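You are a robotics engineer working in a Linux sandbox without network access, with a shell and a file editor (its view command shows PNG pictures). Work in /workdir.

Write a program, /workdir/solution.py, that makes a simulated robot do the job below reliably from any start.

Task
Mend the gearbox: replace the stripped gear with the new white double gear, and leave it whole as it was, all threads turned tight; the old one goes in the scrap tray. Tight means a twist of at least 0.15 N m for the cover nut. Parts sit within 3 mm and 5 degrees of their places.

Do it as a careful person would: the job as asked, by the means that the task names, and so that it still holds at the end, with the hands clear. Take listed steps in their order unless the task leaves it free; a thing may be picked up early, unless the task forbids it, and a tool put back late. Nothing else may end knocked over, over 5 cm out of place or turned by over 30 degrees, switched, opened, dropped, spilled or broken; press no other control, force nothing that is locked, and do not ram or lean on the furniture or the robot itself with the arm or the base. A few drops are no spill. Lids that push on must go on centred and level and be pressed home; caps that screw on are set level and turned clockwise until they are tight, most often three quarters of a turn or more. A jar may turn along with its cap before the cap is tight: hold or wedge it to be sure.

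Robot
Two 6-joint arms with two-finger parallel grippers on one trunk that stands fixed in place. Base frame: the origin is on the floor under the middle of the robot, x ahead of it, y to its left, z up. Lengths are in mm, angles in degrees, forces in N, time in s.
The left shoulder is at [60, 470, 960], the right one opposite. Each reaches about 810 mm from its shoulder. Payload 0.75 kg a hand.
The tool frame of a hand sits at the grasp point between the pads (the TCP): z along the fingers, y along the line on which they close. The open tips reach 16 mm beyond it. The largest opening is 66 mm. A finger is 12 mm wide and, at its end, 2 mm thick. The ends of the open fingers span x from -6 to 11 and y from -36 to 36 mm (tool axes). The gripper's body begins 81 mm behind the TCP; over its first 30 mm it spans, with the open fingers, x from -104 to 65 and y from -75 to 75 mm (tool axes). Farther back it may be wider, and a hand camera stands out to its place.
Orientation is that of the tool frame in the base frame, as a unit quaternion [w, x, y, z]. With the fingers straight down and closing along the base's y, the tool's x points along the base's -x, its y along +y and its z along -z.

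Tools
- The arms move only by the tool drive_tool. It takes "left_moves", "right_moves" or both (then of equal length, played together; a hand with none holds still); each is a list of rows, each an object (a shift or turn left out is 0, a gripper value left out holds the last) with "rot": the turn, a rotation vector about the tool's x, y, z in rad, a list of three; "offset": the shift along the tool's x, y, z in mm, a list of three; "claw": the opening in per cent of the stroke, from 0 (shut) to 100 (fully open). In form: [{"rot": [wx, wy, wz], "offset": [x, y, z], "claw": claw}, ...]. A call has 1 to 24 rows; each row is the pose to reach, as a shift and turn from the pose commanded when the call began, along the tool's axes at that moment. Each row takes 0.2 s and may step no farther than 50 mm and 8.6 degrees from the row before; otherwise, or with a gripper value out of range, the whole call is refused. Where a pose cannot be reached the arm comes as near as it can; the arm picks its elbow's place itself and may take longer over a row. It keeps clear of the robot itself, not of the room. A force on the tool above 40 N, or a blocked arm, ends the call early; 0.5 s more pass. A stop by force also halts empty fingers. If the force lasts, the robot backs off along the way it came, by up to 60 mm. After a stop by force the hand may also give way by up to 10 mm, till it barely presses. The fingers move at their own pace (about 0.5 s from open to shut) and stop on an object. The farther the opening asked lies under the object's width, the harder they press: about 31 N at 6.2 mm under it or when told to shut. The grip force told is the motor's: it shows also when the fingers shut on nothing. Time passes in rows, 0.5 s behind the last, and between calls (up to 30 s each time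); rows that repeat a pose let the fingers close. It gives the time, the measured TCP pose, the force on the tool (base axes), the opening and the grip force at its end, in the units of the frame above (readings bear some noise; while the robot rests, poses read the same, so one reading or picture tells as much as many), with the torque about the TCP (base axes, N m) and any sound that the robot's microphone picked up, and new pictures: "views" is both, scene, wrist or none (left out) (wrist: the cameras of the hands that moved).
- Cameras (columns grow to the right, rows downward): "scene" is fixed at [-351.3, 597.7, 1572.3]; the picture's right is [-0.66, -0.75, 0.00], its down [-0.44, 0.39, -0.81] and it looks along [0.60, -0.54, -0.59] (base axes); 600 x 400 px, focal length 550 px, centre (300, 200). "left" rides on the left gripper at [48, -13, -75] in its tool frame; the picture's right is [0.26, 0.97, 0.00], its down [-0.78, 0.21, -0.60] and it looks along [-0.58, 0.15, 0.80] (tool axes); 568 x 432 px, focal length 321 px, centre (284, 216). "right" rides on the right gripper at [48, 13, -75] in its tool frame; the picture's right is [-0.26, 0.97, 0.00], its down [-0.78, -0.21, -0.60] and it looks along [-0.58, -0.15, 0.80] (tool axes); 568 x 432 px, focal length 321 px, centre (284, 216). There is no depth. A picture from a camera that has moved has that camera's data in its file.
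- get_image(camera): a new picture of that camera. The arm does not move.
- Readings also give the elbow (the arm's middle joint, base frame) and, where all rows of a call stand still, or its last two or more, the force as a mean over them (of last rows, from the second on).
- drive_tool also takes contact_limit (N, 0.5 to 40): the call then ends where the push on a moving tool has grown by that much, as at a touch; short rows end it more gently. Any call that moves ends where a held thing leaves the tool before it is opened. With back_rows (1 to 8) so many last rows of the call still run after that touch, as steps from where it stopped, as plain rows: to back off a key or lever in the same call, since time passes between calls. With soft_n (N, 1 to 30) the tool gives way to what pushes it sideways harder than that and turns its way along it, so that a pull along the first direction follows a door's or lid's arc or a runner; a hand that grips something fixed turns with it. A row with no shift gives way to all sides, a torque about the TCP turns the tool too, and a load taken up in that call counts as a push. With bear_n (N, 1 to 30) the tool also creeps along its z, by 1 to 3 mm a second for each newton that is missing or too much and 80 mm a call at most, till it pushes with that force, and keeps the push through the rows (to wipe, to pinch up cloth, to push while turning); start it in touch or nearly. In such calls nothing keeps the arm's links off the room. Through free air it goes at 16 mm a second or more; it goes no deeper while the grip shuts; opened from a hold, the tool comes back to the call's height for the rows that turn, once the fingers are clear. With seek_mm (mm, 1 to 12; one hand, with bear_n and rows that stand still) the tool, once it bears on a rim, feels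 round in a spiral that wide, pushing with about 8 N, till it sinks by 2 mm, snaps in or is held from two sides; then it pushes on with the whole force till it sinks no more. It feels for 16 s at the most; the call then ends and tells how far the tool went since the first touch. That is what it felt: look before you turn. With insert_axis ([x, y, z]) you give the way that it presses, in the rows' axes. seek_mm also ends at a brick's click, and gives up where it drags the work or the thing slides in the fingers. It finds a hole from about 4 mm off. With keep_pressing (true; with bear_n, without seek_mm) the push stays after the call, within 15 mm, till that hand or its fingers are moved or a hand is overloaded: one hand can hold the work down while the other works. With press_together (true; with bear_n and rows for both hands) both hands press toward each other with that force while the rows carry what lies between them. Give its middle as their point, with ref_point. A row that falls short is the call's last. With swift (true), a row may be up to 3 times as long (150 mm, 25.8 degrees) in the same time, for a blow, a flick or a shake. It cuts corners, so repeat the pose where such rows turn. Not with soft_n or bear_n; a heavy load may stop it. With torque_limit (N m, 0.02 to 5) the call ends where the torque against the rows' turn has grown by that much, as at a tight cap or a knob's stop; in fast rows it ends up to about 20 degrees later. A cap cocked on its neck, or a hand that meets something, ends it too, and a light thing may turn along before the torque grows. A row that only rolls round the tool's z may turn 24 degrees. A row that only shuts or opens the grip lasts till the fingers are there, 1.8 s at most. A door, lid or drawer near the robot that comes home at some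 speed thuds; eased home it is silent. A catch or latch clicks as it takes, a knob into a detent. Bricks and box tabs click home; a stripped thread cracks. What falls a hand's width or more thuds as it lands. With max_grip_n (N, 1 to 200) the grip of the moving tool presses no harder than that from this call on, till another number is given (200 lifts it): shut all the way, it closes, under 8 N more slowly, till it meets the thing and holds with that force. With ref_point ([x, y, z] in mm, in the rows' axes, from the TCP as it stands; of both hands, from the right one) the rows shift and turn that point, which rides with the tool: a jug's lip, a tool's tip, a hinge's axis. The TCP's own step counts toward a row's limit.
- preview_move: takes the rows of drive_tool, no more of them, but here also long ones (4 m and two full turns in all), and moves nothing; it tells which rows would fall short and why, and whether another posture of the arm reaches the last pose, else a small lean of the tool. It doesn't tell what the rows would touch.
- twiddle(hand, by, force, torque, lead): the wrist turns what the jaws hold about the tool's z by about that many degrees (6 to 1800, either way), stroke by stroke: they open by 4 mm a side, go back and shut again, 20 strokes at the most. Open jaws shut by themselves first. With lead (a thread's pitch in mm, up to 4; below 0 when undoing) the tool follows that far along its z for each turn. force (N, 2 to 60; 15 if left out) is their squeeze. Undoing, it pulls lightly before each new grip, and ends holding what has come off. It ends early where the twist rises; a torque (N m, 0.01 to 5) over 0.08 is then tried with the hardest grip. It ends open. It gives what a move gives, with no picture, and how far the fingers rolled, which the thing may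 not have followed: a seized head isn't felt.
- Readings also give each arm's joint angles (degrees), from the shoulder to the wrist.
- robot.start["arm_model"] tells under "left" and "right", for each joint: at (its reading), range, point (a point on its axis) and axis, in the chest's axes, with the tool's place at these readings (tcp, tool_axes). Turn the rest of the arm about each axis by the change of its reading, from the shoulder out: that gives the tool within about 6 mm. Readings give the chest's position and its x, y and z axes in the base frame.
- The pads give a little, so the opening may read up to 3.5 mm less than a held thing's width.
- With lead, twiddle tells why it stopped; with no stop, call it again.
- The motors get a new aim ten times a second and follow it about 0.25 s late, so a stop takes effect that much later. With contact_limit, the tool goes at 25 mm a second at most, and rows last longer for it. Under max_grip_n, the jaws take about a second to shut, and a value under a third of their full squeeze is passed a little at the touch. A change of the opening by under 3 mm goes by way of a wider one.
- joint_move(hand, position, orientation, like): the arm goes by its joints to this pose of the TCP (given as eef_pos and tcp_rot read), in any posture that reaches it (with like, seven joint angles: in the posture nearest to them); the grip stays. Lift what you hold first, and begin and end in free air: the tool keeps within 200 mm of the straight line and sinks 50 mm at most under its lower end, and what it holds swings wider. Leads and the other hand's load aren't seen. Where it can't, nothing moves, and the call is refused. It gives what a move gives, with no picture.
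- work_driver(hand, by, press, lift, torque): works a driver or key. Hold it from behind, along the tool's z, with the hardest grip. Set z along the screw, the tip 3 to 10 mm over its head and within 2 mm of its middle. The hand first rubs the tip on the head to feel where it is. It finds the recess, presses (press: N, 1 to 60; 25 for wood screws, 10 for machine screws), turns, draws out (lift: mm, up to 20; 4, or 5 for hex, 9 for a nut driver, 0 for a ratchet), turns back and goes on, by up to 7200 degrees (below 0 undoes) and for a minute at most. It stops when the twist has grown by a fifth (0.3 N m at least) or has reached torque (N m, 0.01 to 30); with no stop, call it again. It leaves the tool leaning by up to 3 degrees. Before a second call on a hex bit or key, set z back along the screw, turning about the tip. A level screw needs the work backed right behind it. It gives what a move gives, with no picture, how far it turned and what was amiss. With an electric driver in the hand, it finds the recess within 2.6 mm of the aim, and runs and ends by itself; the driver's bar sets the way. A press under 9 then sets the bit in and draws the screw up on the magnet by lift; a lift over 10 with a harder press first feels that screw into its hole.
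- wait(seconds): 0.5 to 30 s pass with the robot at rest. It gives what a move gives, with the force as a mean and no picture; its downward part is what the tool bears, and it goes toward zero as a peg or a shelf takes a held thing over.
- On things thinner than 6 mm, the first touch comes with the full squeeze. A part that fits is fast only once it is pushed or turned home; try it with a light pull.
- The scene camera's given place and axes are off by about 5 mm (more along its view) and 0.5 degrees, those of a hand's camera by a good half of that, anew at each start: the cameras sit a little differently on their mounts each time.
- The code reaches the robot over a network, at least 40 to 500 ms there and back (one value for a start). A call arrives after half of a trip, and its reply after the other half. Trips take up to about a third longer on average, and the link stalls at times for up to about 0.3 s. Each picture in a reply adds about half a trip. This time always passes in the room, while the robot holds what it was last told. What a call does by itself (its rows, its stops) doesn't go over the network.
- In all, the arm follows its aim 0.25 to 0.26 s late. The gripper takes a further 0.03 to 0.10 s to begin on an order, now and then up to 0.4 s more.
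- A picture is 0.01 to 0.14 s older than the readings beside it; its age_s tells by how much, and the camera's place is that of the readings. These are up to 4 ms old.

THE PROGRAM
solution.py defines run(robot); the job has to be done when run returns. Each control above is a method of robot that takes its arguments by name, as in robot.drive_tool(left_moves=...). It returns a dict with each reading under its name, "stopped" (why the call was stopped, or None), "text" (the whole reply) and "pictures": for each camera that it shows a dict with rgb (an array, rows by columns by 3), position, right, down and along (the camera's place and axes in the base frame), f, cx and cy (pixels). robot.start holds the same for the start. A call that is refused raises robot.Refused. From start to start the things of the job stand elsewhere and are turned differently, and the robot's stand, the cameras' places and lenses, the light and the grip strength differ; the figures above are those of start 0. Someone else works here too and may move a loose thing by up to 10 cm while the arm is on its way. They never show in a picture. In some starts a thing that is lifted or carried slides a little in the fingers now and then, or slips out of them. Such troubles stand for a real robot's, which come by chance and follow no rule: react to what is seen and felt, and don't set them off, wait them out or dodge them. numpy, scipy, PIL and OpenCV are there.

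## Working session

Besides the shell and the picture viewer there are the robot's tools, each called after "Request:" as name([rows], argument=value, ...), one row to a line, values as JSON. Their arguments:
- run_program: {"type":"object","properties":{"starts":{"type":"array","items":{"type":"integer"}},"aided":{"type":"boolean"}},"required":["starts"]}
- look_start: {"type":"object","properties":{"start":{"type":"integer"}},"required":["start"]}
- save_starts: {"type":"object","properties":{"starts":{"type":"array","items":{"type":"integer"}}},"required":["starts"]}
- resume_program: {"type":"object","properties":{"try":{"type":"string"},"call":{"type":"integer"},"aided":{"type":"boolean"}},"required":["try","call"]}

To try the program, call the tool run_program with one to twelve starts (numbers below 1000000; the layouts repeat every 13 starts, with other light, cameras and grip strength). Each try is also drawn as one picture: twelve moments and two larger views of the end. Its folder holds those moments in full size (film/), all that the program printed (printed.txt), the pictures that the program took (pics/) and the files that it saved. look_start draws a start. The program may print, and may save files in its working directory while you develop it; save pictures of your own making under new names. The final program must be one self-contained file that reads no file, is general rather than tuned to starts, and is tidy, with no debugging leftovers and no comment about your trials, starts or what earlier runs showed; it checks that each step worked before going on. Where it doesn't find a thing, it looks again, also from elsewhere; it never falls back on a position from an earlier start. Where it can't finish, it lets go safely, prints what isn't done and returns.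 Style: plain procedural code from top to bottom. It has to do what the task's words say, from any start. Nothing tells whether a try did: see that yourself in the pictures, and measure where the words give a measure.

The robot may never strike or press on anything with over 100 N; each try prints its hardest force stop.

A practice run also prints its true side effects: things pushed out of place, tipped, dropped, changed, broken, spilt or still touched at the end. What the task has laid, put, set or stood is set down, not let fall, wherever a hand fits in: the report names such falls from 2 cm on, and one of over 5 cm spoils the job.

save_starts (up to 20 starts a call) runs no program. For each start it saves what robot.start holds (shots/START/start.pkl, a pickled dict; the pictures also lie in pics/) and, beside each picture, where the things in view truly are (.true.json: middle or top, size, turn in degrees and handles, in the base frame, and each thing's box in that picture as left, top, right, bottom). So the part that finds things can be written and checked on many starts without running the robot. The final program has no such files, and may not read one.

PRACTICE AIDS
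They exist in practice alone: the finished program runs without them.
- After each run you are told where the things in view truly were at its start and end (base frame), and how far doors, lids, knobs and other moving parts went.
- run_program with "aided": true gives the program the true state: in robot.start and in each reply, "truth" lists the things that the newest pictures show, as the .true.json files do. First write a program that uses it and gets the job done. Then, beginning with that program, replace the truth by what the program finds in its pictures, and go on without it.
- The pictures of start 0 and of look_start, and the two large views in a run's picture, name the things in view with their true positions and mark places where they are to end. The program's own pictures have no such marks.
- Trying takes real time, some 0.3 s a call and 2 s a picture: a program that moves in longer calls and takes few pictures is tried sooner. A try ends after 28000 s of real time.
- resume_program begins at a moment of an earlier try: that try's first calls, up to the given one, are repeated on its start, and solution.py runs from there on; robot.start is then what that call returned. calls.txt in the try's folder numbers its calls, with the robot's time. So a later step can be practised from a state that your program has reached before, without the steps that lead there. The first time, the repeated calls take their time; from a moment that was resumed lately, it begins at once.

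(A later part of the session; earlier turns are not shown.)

```bash
cd /workdir && cat dev/job.py
```

```text
# ---------------------------------------------------------------- taking and setting down

NUTS = ("left nut", "right nut")
THREAD = 6.0
STROKE = 330.0
ADVANCE = 0.87
TIGHT = 0.15
AJAR = 50


def seat(name, z=None):
    level = SEATS[name][1] + STATE["slack"].get(name, 0.0)
    return STATE["where"]["gearbox"] @ shift(SEATS[name][0], 0, level if z is None else z)


def entry(name):
    return SHAFT_TOP if name.endswith("gear") else STUD_TOP


def hover(name):
    return seat(name, entry(name) + 4.5)


def height(hand):
    return held_pose(hand)[2, 3] - STATE["where"]["gearbox"][2, 3]


def holder(name):
    return next((hand for hand in HANDS if STATE[hand]["holds"] == name), None)


def opening(name):
    return 100 if name == "cover" else AJAR


def grip_pose(hand, name, P, tilt, flip=0):
    """The hand's pose for a part at P: on the hub of a gear, else low on its sides."""
    tips = {"nut": 4.5, "cover": 2.5}.get(kind(name), HEIGHTS[kind(name)] - 10)
    over_tips = 5.5 * np.cos(np.radians(tilt)) + 6 * np.sin(np.radians(tilt))
    yaw = heading(P) + flip if name == "cover" else bearing(hand, P)
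    return tool_pose(apply(P, [0, 0, tips + over_tips]), yaw, tilt, (3, 0, 10.5))


def choose_grip(name, *places, hands=HANDS):
    """The hand, and the least tilt, with which a part can be held at all of the places."""
    options = []
    for hand in hands:
        for flip in (0, 180) if name == "cover" else (0,):
            for tilt in range(0, 49, 2):
                poses = [grip_pose(hand, name, P, tilt, flip) for P in places]
                swing = max(abs(wrap(facing(T) - bearing(hand, T))) for T in poses)
                longest = max(stretch(hand, T) for T in poses)
                if longest <= REACH and swing < 150:
                    options.append((10 * tilt + 0.1 * longest + 0.2 * swing, hand, tilt, flip))
                    break
    return min(options)[1:] if options else None


def come_down(hand, name, goal, tolerance, claw=None, back=(55, 22)):
    """Approaches goal(), which follows what is seen of the named thing, and settles there.
    An empty hand comes along its fingers, a full one from straight above."""
    def short(by):
        T = shift(z=by) @ goal() if STATE[hand]["holds"] else goal() @ shift(z=-by)
        return raised(hand, T, T[2, 3])

    make_room_for(hand)
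    for _ in range(2):
        known = goal()
        travel(hand, short(back[0]), claw)
        expect(hand, name, FAR)
        if apart(known, goal()) < 10:
            break
    lower(hand, short(back[1]))
    expect(hand, name)
    lower(hand, goal())
    relax(hand)
    for _ in range(3):
        expect(hand, name)
        known = tool(hand)
        if settle(hand, goal(), *tolerance) and np.linalg.norm(known[:3, 3] - tool(hand)[:3, 3]) < 8:
            return
    raise Failed(f"the {hand} hand does not settle at the {name}")


def shut_on(hand, name):
    why = set_claw(hand, 0)
    size = {"nut": 21, "cover": 43}.get(kind(name), 17)
    if why or abs(width(hand) - size) > 2.5 + 1.5 * (name == "cover"):
        set_claw(hand, opening(name))
        lift(hand, 30)
        raise Failed(f"the fingers missed the {name}")


def take_hold(hand, name, P):
    shut_on(hand, name)
    grip = inv(tool(hand)) @ P
    grip[1, 3] = 0.0
    if name != "cover":
        grip = grip @ spin(facing(tool(hand)) - heading(P))
    STATE[hand].update(holds=name, grip=grip)


def let_go(hand, name):
    STATE[hand]["holds"] = None
    relax(hand)
    set_claw(hand, opening(name))
    lift(hand, 35)


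def placing(hand, P, swing=0.0):
    """The hand's pose that has the held part at P. With a round part it faces away from the shoulder, plus swing."""
    T = P @ inv(STATE[hand]["grip"])
    if STATE[hand]["holds"] == "cover":
        return T
    return about(P[:3, 3], spin(bearing(hand, P) + swing - facing(T))[:3, :3]) @ T


def touch_down(hand, P):
    """Lowers the held part from above P until it meets something, and tells whether it then stands at P."""
    goal = shift(z=-3 - 8 / stiffness(hand)) @ placing(hand, P)
    for _ in range(2):
        touched = follow(hand, [aim_for(hand, goal)], pace=5, contact_limit=8)
        if held_pose(hand)[2, 3] - P[2, 3] < 6 or not touched:
            break
    return held_pose(hand)[2, 3] - P[2, 3] < 6


def park(hand, next_hand=None):
    name = STATE[hand]["holds"]
    make_room_for(hand)
    P = parking_place(hand, next_hand or hand)
    travel(hand, shift(z=35) @ placing(hand, P))
    look(hand)
    if not touch_down(hand, P):
        STATE["blocked"].append((name, P))
        lift(hand, 30)
        raise Failed(f"something lies under the {name}")
    STATE["where"][name] = upright(held_pose(hand), TABLE)
    let_go(hand, name)
    check(hand, name)


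def pick_up(name, hand, tilt, flip):
    margin = 3.0 * (name == "cover")
    come_down(hand, name, lambda: shift(z=margin) @ grip_pose(hand, name, STATE["where"][name], tilt, flip),
              (2.0, 2.2), opening(name))
    if margin:
        sink(hand, margin + 3)
    take_hold(hand, name, STATE["where"][name])
    del STATE["where"][name]
    lift(hand, 30)
    look(hand)


def fetch(name, target):
    """Gets a part into a hand that can take it to target(), setting it down nearer on the way if need be."""
    for _ in range(4):
        hand = holder(name)
        if hand and stretch(hand, placing(hand, target())) < REACH + 8:
            return hand
        nearest = min(HANDS, key=lambda h: stretch(h, grip_pose(h, name, target(), 0)))
        if hand:
            park(hand, nearest)
        if kind(name) == "nut":
            bring_within_reach()
        grip = choose_grip(name, STATE["where"][name], target())
        if not grip or grip[1] > (0 if kind(name) == "nut" else 48):
            grip = choose_grip(name, STATE["where"][name], hands=[nearest]) or choose_grip(name, STATE["where"][name])
        if not grip:
            break
        pick_up(name, *grip)
    raise Failed(f"the {name} lies out of reach")


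def parking_place(hand, next_hand):
    """A clear place on the table for the held part, not far off and well within reach of the next hand."""
    name, here = STATE[hand]["holds"], tool(hand)
    room = clearance(bare_wood(), name)
    outline = np.vstack([footprint(name), grid((0,), (-45, 45) if name == "cover" else (-22, 22))])
    to_box, offset, places = inv(STATE["where"]["gearbox"]), heading(held_pose(hand)) - facing(here), []
    for x, y in grid(np.arange(290, 640, 10), np.arange(-560, 561, 10)):
        place = shift(x, y, TABLE)
        u, v, _ = apply(to_box, place[:3, 3])
        from_box = np.hypot(max(0, abs(u) - STUD_X), v)
        if from_box < 85 or room_at(room, place, grid((0,), (0,))) < 18 or distance(hand, place) < 260:
            continue
        merit = 0.4 * min(from_box, 120) - 0.12 * apart(place, here) - 0.25 * max(0, distance(next_hand, place) - 470)
        for swing in (-60, -30, 0, 30, 60) if name == "cover" else (0,):
            P = place @ spin(bearing(hand, place) + swing + offset)
            gap = room_at(room, P, outline)
            if gap >= 8:
                places.append((merit + min(gap, 40) - 0.03 * abs(swing), P))
    for _, P in sorted(places, key=lambda item: -item[0]):
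        if stretch(hand, placing(hand, P)) < REACH - 15:
            return P
    raise Failed(f"there is no room on the table for the {name}")


# ---------------------------------------------------------------- sliding the gearbox

def stud_stretch(hand, box, name):
    return stretch(hand, grip_pose(hand, name, box @ shift(SEATS[name][0], 0, STUD_TOP + 4.5), 0))


def studs_stretch(box):
    return max(min(stud_stretch(hand, box, name) for hand in HANDS) for name in NUTS)


def nearer_place():
    """The closest clear place for the gearbox at which an upright hand reaches each stud."""
    box = STATE["where"]["gearbox"]
    table = np.zeros((len(MAP_X), len(MAP_Y)), np.uint8)
    wood = cv2.morphologyEx(bare_wood(), cv2.MORPH_OPEN, np.ones((7, 7), np.uint8))
    cv2.fillConvexPoly(table, cv2.convexHull(cv2.findNonZero(wood)), 1)
    room = clearance(table, "gearbox")
    shifts = [(x, y, a) for x in range(-120, 21, 5) for y in range(-80, 81, 5) for a in range(-18, 19, 6)]
    for x, y, a in sorted(shifts, key=lambda s: np.hypot(s[0], s[1]) + 0.8 * abs(s[2])):
        P = shift(x, y) @ box @ spin(a)
        if room_at(room, P, footprint("gearbox")) > 12 and studs_stretch(P) < REACH - 10:
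            return P
    raise Failed("there is no room to draw the gearbox nearer")


def slide_gearbox(destination):
    """Takes the gearbox by its cover and slides it over the table to destination()."""
    grip = choose_grip("cover", seat("cover"), destination() @ shift(z=SEATS["cover"][1]))
    if not grip:
        raise Failed("the gearbox is out of reach")
    hand, tilt, flip = grip
    come_down(hand, "gearbox", lambda: grip_pose(hand, "cover", seat("cover"), tilt, flip), (3, 2.2), 100)
    before, goal = STATE["where"]["gearbox"], destination()
    shut_on(hand, "cover")
    start = tool(hand)
    for _ in range(2):
        rest = goal @ inv(before) @ start @ inv(tool(hand))
        follow(hand, [upright(rest, 0) @ STATE[hand]["aim"]], pace=5, turn_pace=2)
    STATE["where"]["gearbox"] = upright(tool(hand) @ inv(start) @ before, before[2, 3])
    press(hand, 3)
    let_go(hand, "cover")
    check(hand, "gearbox")


def bring_within_reach():
    if studs_stretch(STATE["where"]["gearbox"]) > REACH:
        slide_gearbox(nearer_place)


def slide_back():
    for _ in range(3):
        off = inv(STATE["home"]) @ STATE["where"]["gearbox"]
        if apart(off, shift()) < 25 and abs(heading(off)) < 16:
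            return
        slide_gearbox(lambda: STATE["home"])
    raise Failed("the gearbox does not stay in its place")


# ---------------------------------------------------------------- the cover nuts

def round_nut(hand, name, yaw, pad=1.2):
    """The pose that has the pads round a nut on its stud, and their tips clear of the cover."""
    T = tool_pose(seat(name, COVER_TOP + 6.5 + 0.6 * STATE["slack"][name])[:3, 3], yaw, 0, (pad, 0, 16))
    if stretch(hand, T) > REACH + 10:
        raise Failed(f"the {name} is too far away")
    return T


def go_to_nut(name):
    bring_within_reach()
    hand = min(HANDS, key=lambda h: stud_stretch(h, STATE["where"]["gearbox"], name))
    way = bearing(hand, seat(name))
    yaw = way + wrap(heading(seat(name)) - way, 180)
    come_down(hand, "gearbox", lambda: round_nut(hand, name, yaw), (3, 2.2), AJAR)
    return hand


def new_grip(hand, name, at_roll, pad=1.2):
    """Opens, rolls back, centres the fingers on the nut as it is then seen and shuts them again."""
    send(hand, [(STILL, AJAR)] + rolling(at_roll - roll(hand), AJAR))
    known = seat(name)
    T, share = fit_thing(look(hand), name, known, (2.5, 0.8, 0.15, 0))
    if share > 0.55:
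        STATE["where"]["gearbox"] = shift(*(T - known)[:2, 3]) @ STATE["where"]["gearbox"]
    if share <= 0.55 or not settle(hand, round_nut(hand, name, facing(tool(hand)), pad), 1.1, 2.5):
        leave_nut(hand)
        raise Failed(f"the fingers are not round the {name}")
    shut_on(hand, name)


def leave_nut(hand):
    relax(hand)
    send(hand, [(STILL, AJAR)] + rolling(-roll(hand), AJAR))
    lift(hand, 35)
    check(hand, "gearbox")


def unscrew(hand, name):
    for _ in range(int(np.ceil((THREAD - STATE["slack"][name]) / ADVANCE)) + 1):
        new_grip(hand, name, STROKE / 2)
        if not STATE["slack"][name]:
            press(hand, 10)
            send(hand, rolling(-40, pace=6))
            relax(hand)
        send(hand, rolling(-STROKE / 2 - roll(hand)))
        STATE["slack"][name] = min(THREAD, STATE["slack"][name] + ADVANCE)
    new_grip(hand, name, 0)


def tighten(name):
    hand = go_to_nut(name)
    for _ in range(12):
        new_grip(hand, name, -STROKE / 2)
        why = send(hand, rolling(STROKE, pace=23.9 if STATE["slack"][name] > 2 else 13.8), torque_limit=0.1)
        STATE["slack"][name] = max(0.0, STATE["slack"][name] - ADVANCE * (roll(hand) / STROKE + 0.5))
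        if why and pull_tight(hand, name):
            STATE["slack"][name] = 0.0
            return leave_nut(hand)
    leave_nut(hand)
    raise Failed(f"the {name} does not come tight")


def pull_tight(hand, name):
    """Turns a nut slowly till it takes the full twist, and then somewhat farther. Tells whether it came to that.
    The hand presses down meanwhile, so that the gearbox stays put."""
    new_grip(hand, name, min(roll(hand), 80), 3.2)
    press(hand, 8)
    if not send(hand, rolling(60, pace=3), torque_limit=TIGHT):
        return False
    press(hand, 8)
    send(hand, rolling(18, pace=3))
    return True


# ---------------------------------------------------------------- taking off and putting on

def take_off(name, onward=None):
    """Lifts a part off the gearbox, in a grip that also suits the place where it goes next."""
    if kind(name) == "nut":
        hand = go_to_nut(name)
        unscrew(hand, name)
    else:
        grip = choose_grip(name, seat(name), *([] if onward is None else [onward])) or choose_grip(name, seat(name))
        if not grip:
            raise Failed(f"the {name} is out of reach")
        hand, tilt, flip = grip
        come_down(hand, "gearbox", lambda: grip_pose(hand, name, seat(name), tilt, flip), (1.8, 2.2), opening(name))
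    take_hold(hand, name, seat(name))
    start = tool(hand)
    STATE["fitted"].remove(name)
    if kind(name) != "nut":
        STATE["slack"].pop(name, None)
    lift(hand, entry(name) - height(hand) + 12)
    view = look(hand)
    box, share = fit_thing(view, "gearbox", STATE["where"]["gearbox"], LOOSE)
    if share > 0.55 and (inv(box) @ held_pose(hand))[2, 3] < entry(name):
        follow(hand, [aim_for(hand, start)], pace=5)
        STATE["fitted"].add(name)
        if kind(name) == "nut":
            STATE["slack"][name] = THREAD - 2 * ADVANCE
        let_go(hand, name)
        raise Failed(f"the {name} has not come free")
    sight(hand, "gearbox", view=view)
    return hand


def press_on(hand, turns=(), rest=2, **options):
    """Bears down on the held part while turning it about its own axis by each of the angles in turn."""
    aim = STATE[hand]["aim"]
    axis = held_pose(hand)[:3, 3] - tool(hand)[:3, 3] + aim[:3, 3]
    aims = [about(axis, spin(angle)[:3, :3]) @ aim for angle in turns] or [aim]
    follow(hand, aims, rest=rest, bear_n=5, insert_axis=(-aim[2, :3]).tolist(), **options)


def best_swing(hand, name):
    """The held part hides least of the gearbox where the camera looks across it."""
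    across = wrap(heading(seat(name)) + 90 - bearing(hand, seat(name)), 180)
    for swing in np.linspace(np.clip(across, -60, 60), 0, 7):
        if stretch(hand, placing(hand, hover(name), swing)) < REACH + 2:
            break
    return swing


def put_on(name):
    hand = fetch(name, lambda: hover(name))
    home, swing = SEATS[name][1] + THREAD * (kind(name) == "nut"), best_swing(hand, name)
    come_down(hand, "gearbox", lambda: placing(hand, hover(name), swing), (0.8, 2.5, 0.4 if name == "cover" else 10),
              back=(42, 18))
    follow(hand, [eased(hand, 0)])
    press_on(hand, rest=int((entry(name) - home) / 3) + 5)
    for tries_left in range(4, -1, -1):
        sight(hand, "gearbox")
        if height(hand) < home + 2.2 and apart(held_pose(hand), seat(name)) < (2.2 if kind(name) == "nut" else 6):
            break
        if not tries_left or apart(held_pose(hand), seat(name)) > 6:
            lift(hand, entry(name) - height(hand) + 25)
            search(hand, "gearbox")
            raise Failed(f"the {name} did not go on")
        if height(hand) > entry(name) - 3:
            press_on(hand, seek_mm=4)
        elif name == "cover":
            press_on(hand, (1.5, -1.5, 0), turn_pace=0.5)
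        else:
            press_on(hand, (12, -12, 0), turn_pace=3)
    if kind(name) == "nut":
        STATE["slack"][name] = THREAD
    STATE["fitted"].add(name)
    let_go(hand, name)
    check(hand, "gearbox")


def remove(name):
    hand = take_off(name) if name in STATE["fitted"] else holder(name)
    if hand:
        park(hand)


def scrap(name):
    def floor():
        return upright(STATE["where"]["tray"], TABLE + 4)

    if name in STATE["fitted"]:
        take_off(name, floor())
    hand = fetch(name, floor)
    visit(hand, "tray")
    hand = fetch(name, floor)
    travel(hand, shift(z=40) @ placing(hand, floor()))
    look(hand)
    if not touch_down(hand, floor()):
        lift(hand, 30)
        raise Failed(f"the {name} does not stand in the tray")
    STATE["where"][name] = upright(held_pose(hand), TABLE + 4)
    let_go(hand, name)
    visit(hand, "tray")
    check(hand, name)
    if apart(STATE["where"][name], floor()) > 32:
        raise Failed(f"the {name} is not in the tray")


def refit(name):
    if name in STATE["fitted"] and kind(name) != "nut" and name in STATE["slack"]:
        take_off(name)
    if name not in STATE["fitted"]:
        put_on(name)
    if kind(name) == "nut":
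        tighten(name)


def on_its_pin(hand, name):
    """Tells whether a part that has slipped is on the gearbox, and notes how far above its seat it rests."""
    view = view_from_above(hand, seat(name), 170)
    STATE["fitted"].add(name)
    sight(hand, "gearbox", FAR, view)
    heights = np.arange(SEATS[name][1], entry(name) + 1, 4)
    T, share = best(fit_thing(view, name, seat(name, z), (1, 1.5, 1, 1)) for z in heights)
    above = (inv(seat(name, SEATS[name][1])) @ T)[2, 3]
    if share < 0.55 or apart(T, seat(name)) > 4:
        STATE["fitted"].remove(name)
    elif kind(name) == "nut" or above > 2.5:
        STATE["slack"][name] = THREAD if kind(name) == "nut" else above
    return name in STATE["fitted"]


def recover(hand):
    """Finds the part that has slipped out of the hand, back on the gearbox or on the table."""
    name, last = STATE[hand]["lost"]
    lift(hand, 30)
    if apart(last, seat(name)) > 30 or not on_its_pin(hand, name):
        STATE["where"][name] = last
        search(hand, name)
    STATE[hand]["lost"] = None


def attempt(action, *arguments):
    """Does a step, beginning it anew from how things then are whenever something goes wrong."""
    for tries_left in range(4, -1, -1):
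        try:
            for hand in HANDS:
                if STATE[hand]["lost"]:
                    recover(hand)
            return action(*arguments)
        except Failed as trouble:
            if not tries_left:
                raise
            print("Once more:", trouble)


def withdraw(hand):
    """Sets down what the hand holds and takes the hand out of the way."""
    if STATE[hand]["holds"]:
        park(hand)
    if width(hand) < 30:
        relax(hand)
        set_claw(hand, AJAR)
    retire(hand)


def run(robot):
    STATE.update(robot=robot, reply=robot.start, where={}, views=[], blocked=[],
                 slack=dict.fromkeys(NUTS, 0.0), fitted={*NUTS, "cover", "blue gear", "stripped gear"})
    set_up_arms(robot.start)
    steps = [(remove, name) for name in (*NUTS, "cover", "blue gear")] + [(scrap, "stripped gear")]
    steps += [(refit, name) for name in ("white gear", "blue gear", "cover", *NUTS[::-1])] + [(slide_back,)]
    try:
        survey()
        while steps:
            attempt(*steps[0])
            steps.pop(0)
    except Failed as trouble:
        print("Stopped:", trouble)
        print("Not done:", "; ".join(" ".join((action.__name__, *names)) for action, *names in steps))
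    for hand in sorted(HANDS, key=lambda h: tool(h)[2, 3]):
        STATE[hand]["lost"] = None
        try:
            attempt(withdraw, hand)
        except Failed as trouble:
            print(f"The {hand} hand is not clear:", trouble)
```

```bash
cd /workdir; cat dev/trace.py dev/ex11.py; cat dev/tr.sh dev/sub.py; cat dev/mock.py; ls runs | tail -30
```

```text
# ---- dev tracing
import pickle, copy, re
np.set_printoptions(precision=1, suppress=True, linewidth=220)
LOG = []
SHOWN = ('gearbox frame', 'cover nut', 'gearbox cover', 'blue gear', 'stripped gear', 'white double gear', 'scrap tray', 'pinion')
def say(*a):
    with open('trace.txt', 'a') as f: print(*a, file=f)
def snapshot(): return copy.deepcopy({k: v for k, v in STATE.items() if k not in ('robot', 'last_fit', 'reply', 'views', 'map')})
class Tracer:
    def __init__(s, robot): s.r = robot; s.start = robot.start; s.Refused = robot.Refused; s.n = 0; s.truth = robot.start.get('truth')
    def __getattr__(s, name):
        def call(**kw):
            r = getattr(s.r, name)(**kw); s.n += 1
            if r.get('truth'): s.truth = r['truth']
            LOG.append((s.n, name, kw, r, snapshot(), STATE.get('reply') if name == 'get_image' else None))
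            return r
        return call
def dump():
    with open('log.pkl', 'wb') as f: pickle.dump((STATE['robot'].start, LOG), f)
_send = send
def send(hand, rows, **options):
    why = _send(hand, rows, **options); r = STATE['reply']; T = read_pose(r, hand); e = unstep(T @ inv(STATE[hand]['aim']))
    extra = [l for l in r['text'].split('\n') if not l.startswith(('time_s', 'left_', 'right_', 'chest', 'pictures', 'stopped')) and 'joints allow' not in l]
    import sys
    fr = sys._getframe(1); names = []
    while fr and len(names) < 3:
        if fr.f_code.co_name not in ('follow', 'descend'): names.append(fr.f_code.co_name)
        fr = fr.f_back
    say('%3d t=%.0f %s %s' % (STATE['robot'].n, r['time_s'], hand[0], '<'.join(names[:2])), tool(hand)[:3, 3], 'off', T[:3, 3] - STATE[hand]['aim'][:3, 3], 'F', r[hand + '_wrist_force'], r[hand + '_torque'][2], 'w', r[hand + '_width'], r[hand + '_grasp_force'], 'roll', roll(hand), (why or '').replace('; the commanded pose is now the measured one', ''), extra or '')
    return why
def things(name): return [t for t in STATE['robot'].truth or [] if t['name'] == name and 'centre' in t]
def seen(*names):
    say('      truth', '; '.join('%s %d %d %d y%d t%d' % (t['name'][-5:], *t['centre'], t['yaw'], t['tilt']) for t in STATE['robot'].truth or [] if t['name'] in (names or SHOWN) and 'centre' in t))
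TN = {'gearbox': 'gearbox frame', 'white gear': 'white double gear', 'cover': 'gearbox cover', 'tray': 'scrap tray', 'left nut': 'cover nut', 'right nut': 'cover nut'}
def near_truth(name, P, tag):
    ts = sorted(things(TN.get(name, name)), key=lambda t: np.hypot(*(np.array(t['centre'][:2]) - P[:2, 3])))
    return ' '.join('%s(%d %d %d y%d t%d)' % (tag, *t['centre'], t['yaw'], t['tilt']) for t in ts[:1])
def _wrap_sight():
    global record, fit_thing, run, attempt, print, calibrate, new_grip, settle
    _record, _fit, _run, _attempt, _print, _calibrate, _settle = record, fit_thing, run, attempt, print, calibrate, settle
    def fit_thing(view, name, T, spread):
        r = _fit(view, name, T, spread); STATE.setdefault('shares', []).append('%s %.2f' % (name[:2], r[1]))
        import sys
        if sys._getframe(1).f_code.co_name in ('new_grip', 'calibrate', 'take_off', '<genexpr>x'):
            d = inv(T) @ r[0]
            say('    #%d' % STATE['robot'].n, sys._getframe(1).f_code.co_name, name, 'd', d[:3, 3], 'tilt', np.degrees(np.cross([0, 0, 1], r[0][:3, 2]))[:2], 'in tool', (inv(view['tool']) @ r[0])[:3, 3], 'slack %.1f' % STATE['slack'].get(name, 0), STATE.pop('shares', [])[-2:], near_truth(name, T, 'T'), near_truth('gearbox', T, 'B') if name != 'gearbox' else '')
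        return r
    def record(name, T, view):
        _record(name, T, view); P = STATE['where'][name]; held = ''
        for hand in HANDS:
            n = STATE[hand]['holds']
            if n:
                H = held_pose(hand); held = 'grip %s' % STATE[hand]['grip'][:3, 3]
                if name == 'gearbox':
                    rel = inv(seat(n, SEATS[n][1])) @ H; held += ' rel %s tilt %s' % (rel[:3, 3], np.degrees(np.cross([0, 0, 1], rel[:3, 2]))[:2]) + (' yaw %.1f' % heading(rel) if n == 'cover' else '')
                held += ' ' + near_truth(n, H, 'H')
        say('    #%d' % STATE['robot'].n, name, P[:3, 3], '%.1f' % heading(P), STATE.pop('shares', [])[-2:], near_truth(name, P, 'T'), held)
    def calibrate(hand):
        _calibrate(hand); say('  calibrated', hand, np.degrees(STATE[hand]['lean']), STATE[hand]['offset'])
    def settle(hand, goal, *a):
        before = goal[:3, 3] - tool(hand)[:3, 3]; n = STATE['robot'].n; r = _settle(hand, goal, *a)
        if STATE['robot'].n > n: say('      settled', r, before, '->', goal[:3, 3] - tool(hand)[:3, 3], 'slant %.1f swing %.1f' % (np.degrees(np.linalg.norm(np.cross(goal[:3, 2], tool(hand)[:3, 2]))), wrap(facing(goal) - facing(tool(hand)))))
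        return r
    global recover
    _recover = recover
    def recover(hand):
        say('----- recover', STATE[hand]['lost'][0], STATE[hand]['lost'][1][:3, 3])
        try: _recover(hand)
        finally: say('      fitted', sorted(STATE['fitted']), STATE['slack'], STATE.get('shares')); seen()
    def attempt(action, *a):
        say('=====', action.__name__, *a); r = _attempt(action, *a); seen(); return r
    def print(*a, **k):
        if not k: say('!!!!!', *a, STATE.pop('shares', [])[-6:])
        _print(*a, **k)
    def run(robot):
        try: _run(Tracer(robot))
        finally: dump()
_wrap_sight()

_full = run
def probe(hand, tag, angle, count):
    for k in range(count):
        why = send(hand, rolling(angle) + [(np.r_[0, 0, 0, 0, 0, np.radians(angle)], None)] * 2); r = STATE['reply']
        STATE['robot'].get_image(camera=hand)
        P = tool(hand); nut = sorted(things('cover nut'), key=lambda t: np.hypot(*(np.array(t['centre'][:2]) - P[:2, 3])))[0]; box = things('gearbox frame')
        say('PROBE', tag, k, 'roll %.1f cmd %.1f' % (roll(hand), wrap(facing(P) - facing(STATE[hand]['aim']))), 'tq', r[hand + '_torque'][2], 'Fz', r[hand + '_wrist_force'][2], 'nut', nut['yaw'], nut['centre'][2], 'box', box and box[0]['yaw'], 'w', width(hand))
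def loosen(hand, name):
    new_grip(hand, name, 60); press(hand, 10); send(hand, rolling(-70, pace=6)); relax(hand); probe(hand, 'loose', 0.01, 1)
def run(robot):
    if min(np.linalg.norm(np.array(robot.start['left_eef_pos']) - k) for k in [[365.1, 205.1, 1009.5], [313.3, 165.3, 1076.3]]) > 0.5:
        return _full(robot)
    robot = Tracer(robot)
    STATE.update(robot=robot, reply=robot.start, where={}, views=[], blocked=[],
                 slack=dict.fromkeys(NUTS, 0.0), fitted={*NUTS, "cover", "blue gear", "stripped gear"})
    try:
        set_up_arms(robot.start); survey()
        name = NUTS[0]
        hand = go_to_nut(name); new_grip(hand, name, 0, 3.2); probe(hand, 'Aundo', -3, 9); loosen(hand, name); leave_nut(hand)
        tighten(name)
        hand = go_to_nut(name); new_grip(hand, name, 0, 3.2); probe(hand, 'Dundo', -3, 12); leave_nut(hand)
        name = NUTS[1]
        hand = go_to_nut(name); loosen(hand, name); new_grip(hand, name, 0, 3.2); send(hand, rolling(25, pace=6)); probe(hand, 'Edo', 3, 20)
        loosen(hand, name); new_grip(hand, name, 0, 3.2)
        for by in (-8, 150):
            r = STATE['reply'] = robot.twiddle(hand=hand, by=by, torque=0.15, lead=1.0 if by > 0 else -1.0); STATE[hand]['aim'] = read_pose(r, hand)
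            say('TWIDDLE', [l for l in r['text'].split('\n') if not l.startswith(('time_s', 'left_', 'right_', 'chest'))]); probe(hand, 'Tw', 0.01, 1)
        leave_nut(hand)
    finally: dump()
#!/bin/sh
# tr.sh run from to : compact trace
sed -n "$2,$3p" /workdir/runs/$1/trace.txt | sed -e 's/  */ /g' -e 's/\[ /[/g' -e 's/ \]/]/g' -e "s/ (the readings are from after the stop)//" -e "s/the commanded pose is now the measured one//" -e "s/'//g" | sed -e "s/,* *\[*stops so far[^]]*\]//" | cut -c1-${4:-230}
def sub(p,pairs):
    p='/workdir/dev/'+p; s=open(p).read()
    for a,b in pairs:
        assert s.count(a)==1,(p,a,s.count(a))
        s=s.replace(a,b)
    open(p,'w').write(s)
"""kinematic stand-in: exercises the control flow of solution code without pictures"""
import sys, json, traceback
exec(open('/workdir/dev/lab.py').read())
rng=np.random.default_rng(0)
class Refused(Exception): pass
class Fake:
    Refused=Refused
    def __init__(s,seed,trouble=0,box=None):
        s.start=pickle.load(open(f'/workdir/shots/{seed}/start.pkl','rb')); tr={}
        for k in range(seed%13,33,13):
            for c in ('scene','left','right'):
                tr.update({x['name']:x for x in json.load(open(f'/workdir/shots/{k}/pics/000_{c}.true.json'))['things'] if 'centre' in x})
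        P=lambda n,z:shift(*tr[n]['centre'][:2],z)@spin(tr[n]['yaw'])
        s.W={'gearbox':P('gearbox frame',PLATE),'white gear':P('white double gear',TABLE),'tray':P('scrap tray',TABLE)}
        s.box0=s.W['gearbox'].copy()
        s.on={'left nut','right nut','cover','blue gear','stripped gear'}; s.up={'left nut':0,'right nut':0}
        s.T={h:read_pose(s.start,h) for h in HANDS}; s.C={h:s.T[h].copy() for h in HANDS}; s.w={h:66. for h in HANDS}; s.held={h:None for h in HANDS}
        s.roll={h:s.start[h+'_joint angles'][6]*(1 if h=='right' else -1) for h in HANDS}; s.t=0; s.tq=0; s.trouble=trouble; s.n=0; s.pics=0; s.events=[]; s.tilts={}
    def pose(s,n):
        for h in HANDS:
            if s.held[h] and s.held[h][0]==n and n not in s.on: return s.T[h]@s.held[h][1]
        if n in s.on: return s.W['gearbox']@shift(SEATS[n][0],0,SEATS[n][1]+s.up.get(n,0))
        return s.W[n]
    def reply(s,stopped=None,text=''):
        if stopped or text: s.C[s.h]=s.T[s.h].copy()
        r={'stopped':stopped,'text':text,'time_s':s.t}
        for h in HANDS:
            x,y,z,w=Rotation.from_matrix(s.T[h][:3,:3]).as_quat()
            r.update({h+'_eef_pos':s.T[h][:3,3].tolist(),h+'_tcp_rot':[w,x,y,z],h+'_width':s.w[h],h+'_joint angles':[0]*6+[s.roll[h]*(1 if h=='right' else -1)],h+'_torque':[0,0,s.tq],h+'_wrist_force':[0,0,0],h+'_grasp_force':0})
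        return r
    def get_image(s,camera):
        s.pics+=1; p=dict(s.start['pictures'][camera])
        if camera!='scene':
            C=s.T[camera]@STATE[camera]['told mount']; p.update(position=C[:3,3],right=C[:3,0],down=C[:3,1],along=C[:3,2],rgb=np.zeros((432,568,3)))
        return {'pictures':{camera:p}}
    def floor(s,n,P):
        B=s.W['gearbox']
        if n in SEATS and apart(P,B@shift(SEATS[n][0]))<4: return PLATE+SEATS[n][1]+(6 if 'nut' in n else 0),True
        return (TABLE+4 if apart(P,s.W['tray'])<25 else TABLE),False
    def drive_tool(s,**kw):
        h='left' if 'left_moves' in kw else 'right'; rows=kw[h+'_moves']; A=s.C[h].copy(); s.h=h; prev=np.zeros(6); s.t+=.7+.2*len(rows); s.n+=1
        assert 1<=len(rows)<=24,len(rows)
        if s.trouble and rng.random()<s.trouble and A[2,3]>870:
            n=rng.choice([k for k in s.W if k=='gearbox' or (k not in s.on and not any(x and x[0]==k for x in s.held.values()) and k!='stripped gear')]); d=rng.normal(size=2); d*=rng.uniform(30,100)/np.hypot(*d)
            if s.W[n][0,3]+d[0]>300: s.W[n]=shift(*d)@s.W[n]; s.events.append('moved '+n); s.box0=s.W[n].copy() if n=='gearbox' else s.box0
        for r in rows:
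            x=np.r_[r['offset'],r['rot']]; d=unstep(inv(step(prev))@step(x)); only=np.abs(d[:5]).max()<1e-6; prev=x
            assert np.linalg.norm(d[:3])<=50 and np.degrees(np.linalg.norm(d[3:]))<=(24 if only else 8.6),d
            C=A@step(x); old=s.T[h]
            r0=distance(h,C); pl=.05*r0; dz=np.clip(old[2,3]-C[2,3],7-pl,7); T=about(STATE[h]['shoulder'],turn(apply(spin(bearing(h,C)),[0,1,0])*-dz/r0))@C
            if 'bear_n' in kw: T=old
            if stretch(h,C)>604: return s.reply(None,'out of reach')
            if stretch(h,T)>604: return s.reply(None,'out of reach')
            wr=lambda T:frame(apply(T,[0,0,-200]))
            s.roll[h]+=wrap(bearing(h,wr(T))-facing(T)-bearing(h,wr(old))+facing(old)); assert abs(s.roll[h])<175,s.roll
            s.T[h]=T; s.C[h]=C
            if 'claw' in r:
                if r['claw']==0 and not s.held[h]:
                    s.w[h]=0
                    for n in list(s.on)+[k for k in s.W if k in SEATS and k not in s.on]:
                        P=s.pose(n); c=apply(inv(P),apply(T,[2,0,10.5]))
                        if (abs(c[0])<60 and abs(c[1])<9 if n=='cover' else np.hypot(*c[:2])<7) and 0<HEIGHTS[kind(n)]+2-c[2]<16 and not(n!='cover' and 'gear' in n and 'cover' in s.on and n in s.on):
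                            s.held[h]=(n,inv(T)@P); s.w[h]={'nut':20,'cover':43}.get(kind(n),17); s.tilts[n]=(h[0],int(round(np.degrees(np.arccos(min(1,-T[2,2]))))))
                elif r['claw']>0:
                    if s.held[h] and s.held[h][0] not in s.on:
                        n=s.held[h][0]; P=s.pose(n); z,seated=s.floor(n,P); assert P[2,3]-z<8,('let fall',n,P[2,3]-z)
                        if seated: s.on.add(n); s.W.pop(n,None)
                        else: s.W[n]=upright(P,z)
                    s.held[h]=None; s.w[h]=r['claw']*.66; s.tq=0
            if s.held[h]:
                n,G=s.held[h]
                if n in s.on and 'nut' in n and only:
                    s.up[n]=min(6,s.up[n]-np.degrees(d[5])/360*.95); s.tq=0
                    if s.up[n]<0:
                        s.tq=s.up[n]*360*.008
                        if -s.tq>kw.get('torque_limit',9): return s.reply('torque')
                elif n in s.on and n=='cover' and apart(T@G,s.pose(n))>.5 and (T@G)[2,3]<s.pose(n)[2,3]+15 and len(s.on)>0 and STATE[h]['holds'] is None: s.W['gearbox']=upright(T@G,PLATE)
                elif n in s.on and (T@G)[2,3]>s.pose(n)[2,3]+(8 if 'nut' in n else 14):
                    assert s.up.get(n,6)>5.99; s.on.remove(n)
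                elif n not in s.on:
                    z,seated=s.floor(n,T@G); gap=(T@G)[2,3]-z
                    if gap<0 or 'bear_n' in kw: s.T[h]=shift(z=-gap)@T
                    if gap<0 and 'contact_limit' in kw: return s.reply('touch')
                    if s.trouble and gap>60 and rng.random()<s.trouble/6 and apart(T,s.W['gearbox'])>110:
                        s.W[n]=upright(T@G,TABLE); s.held[h]=None; s.w[h]=0; s.events.append('dropped '+n); return s.reply('left the tool')
        if 'bear_n' in kw: s.C[h]=shift(z=s.T[h][2,3]-7-5/stiffness(h)-s.C[h][2,3])@s.C[h]
        return s.reply('sank' if 'seek_mm' in kw else None)
def visible(view,P):
    q=project(view,P[:3,3]); return 0<q[0]<view['free'].shape[1] and 0<q[1]<view['free'].shape[0]
def fit_thing(view,name,T,spread):
    P=F.pose(name); ok=apart(P,T)<3*spread[0]+3
    if ok and kind(name) not in('gearbox','cover','tray'): P=P@spin(heading(T)-heading(P))
    return (P,.8) if ok else (T,.2)
def locate(view,name,centre,within,least=.6,tilt=0):
    P=F.pose(name); return (1.5,P) if visible(view,P) and np.abs(P[:2,3]-centre[:2]).max()<within else None
_bw=bare_wood
def bare_wood():
    b=np.zeros((len(MAP_X),len(MAP_Y)),np.uint8); b[(MAP_X>250)&(MAP_X<F.box0[0,3]+70)]=1; return b
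_print=print
if __name__=='__main__':
    trouble=float(sys.argv[1]); 
    for seed in range(int(sys.argv[2]),int(sys.argv[3])):
        rng=np.random.default_rng(seed); STATE.clear(); F=Fake(seed%33,trouble); msgs=[]
        print=lambda *a:msgs.append(' '.join(map(str,a)))
        try: run(F)
        except Exception: msgs.append(traceback.format_exc()[-330:])
        good=F.on=={'left nut','right nut','cover','blue gear','white gear'} and max(F.up.values())<-.08 and apart(F.W['stripped gear'],F.W['tray'])<20
        _print(seed,'OK' if good else 'BAD','t=%d calls=%d pics=%d'%(F.t,F.n,F.pics),'box moved %.0f %.0f'%(apart(F.box0,F.W['gearbox']),wrap(heading(F.box0)-heading(F.W['gearbox']))),' '.join('%s:%s%d'%(k[:5],*v) for k,v in F.tilts.items() if v[1]),F.events,msgs)
012_start6
013_start1
013_start2
013_start3
013_start4
013_start5
013_start7
014_start1
014_start2
014_start6
015_start13
015_start14
015_start15
015_start16
015_start18
015_start20
015_start22
015_start24
016_start14
016_start17
016_start18
016_start19
016_start20
016_start21
016_start22
016_start23
016_start24
016_start25
016_start27
016_start31
```

```bash
cd /workdir && grep -n "=====\|!!!!!\|-----" runs/016_start23/trace.txt | cut -c1-160; grep -n "=====\|!!!!!\|-----" runs/016_start22/trace.txt | cut -c1-160; grep -n "=====\|!!!!!\|-----" runs/016_start25/trace.txt | cut -c1-160;  grep -n "=====\|!!!!!\|-----" runs/016_start31/trace.txt | cut -c1-160; grep -n "=====\|!!!!!\|-----" runs/016_start24/trace.txt | cut -c1-160
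```

```text
21:===== remove left nut
92:===== remove right nut
185:!!!!! Once more: the fingers are not round the right nut []
205:!!!!! Once more: the fingers are not round the right nut []
223:!!!!! Once more: the fingers are not round the right nut []
243:!!!!! Once more: the fingers are not round the right nut []
259:!!!!! Stopped: the fingers are not round the right nut []
260:!!!!! Not done: remove right nut; remove cover; remove blue gear; scrap stripped gear; refit white gear; refit blue gear; refit cover; refit right nut; refi
261:===== withdraw right
264:===== withdraw left
21:===== remove left nut
121:===== remove right nut
209:===== remove cover
229:===== remove blue gear
248:===== scrap stripped gear
271:===== refit white gear
316:===== refit blue gear
353:===== refit cover
391:===== refit right nut
490:===== refit left nut
591:===== slide_back
608:===== withdraw left
611:===== withdraw right
23:===== remove left nut
122:===== remove right nut
247:===== remove cover
267:===== remove blue gear
286:===== scrap stripped gear
311:===== refit white gear
361:===== refit blue gear
367:!!!!! Once more: the blue gear is not where it was []
405:===== refit cover
435:===== refit right nut
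536:===== refit left nut
650:===== slide_back
671:===== withdraw left
674:===== withdraw right
21:===== remove left nut
103:===== remove right nut
189:===== remove cover
209:===== remove blue gear
229:===== scrap stripped gear
257:===== refit white gear
263:!!!!! Once more: the white gear is not where it was []
296:!!!!! Once more: the white gear did not go on []
319:!!!!! Once more: the white gear slipped out of the hand []
320:----- recover white gear [413.7  25.1 720. ]
327:===== refit blue gear
358:===== refit cover
390:===== refit right nut
500:===== refit left nut
591:===== slide_back
593:===== withdraw left
596:===== withdraw right
24:===== remove left nut
140:===== remove right nut
218:===== remove cover
237:===== remove blue gear
256:===== scrap stripped gear
275:!!!!! Once more: the stripped gear does not stand in the tray ['st 0.78']
287:===== refit white gear
323:===== refit blue gear
352:===== refit cover
380:===== refit right nut
478:===== refit left nut
577:===== slide_back
595:===== withdraw right
598:===== withdraw left
```

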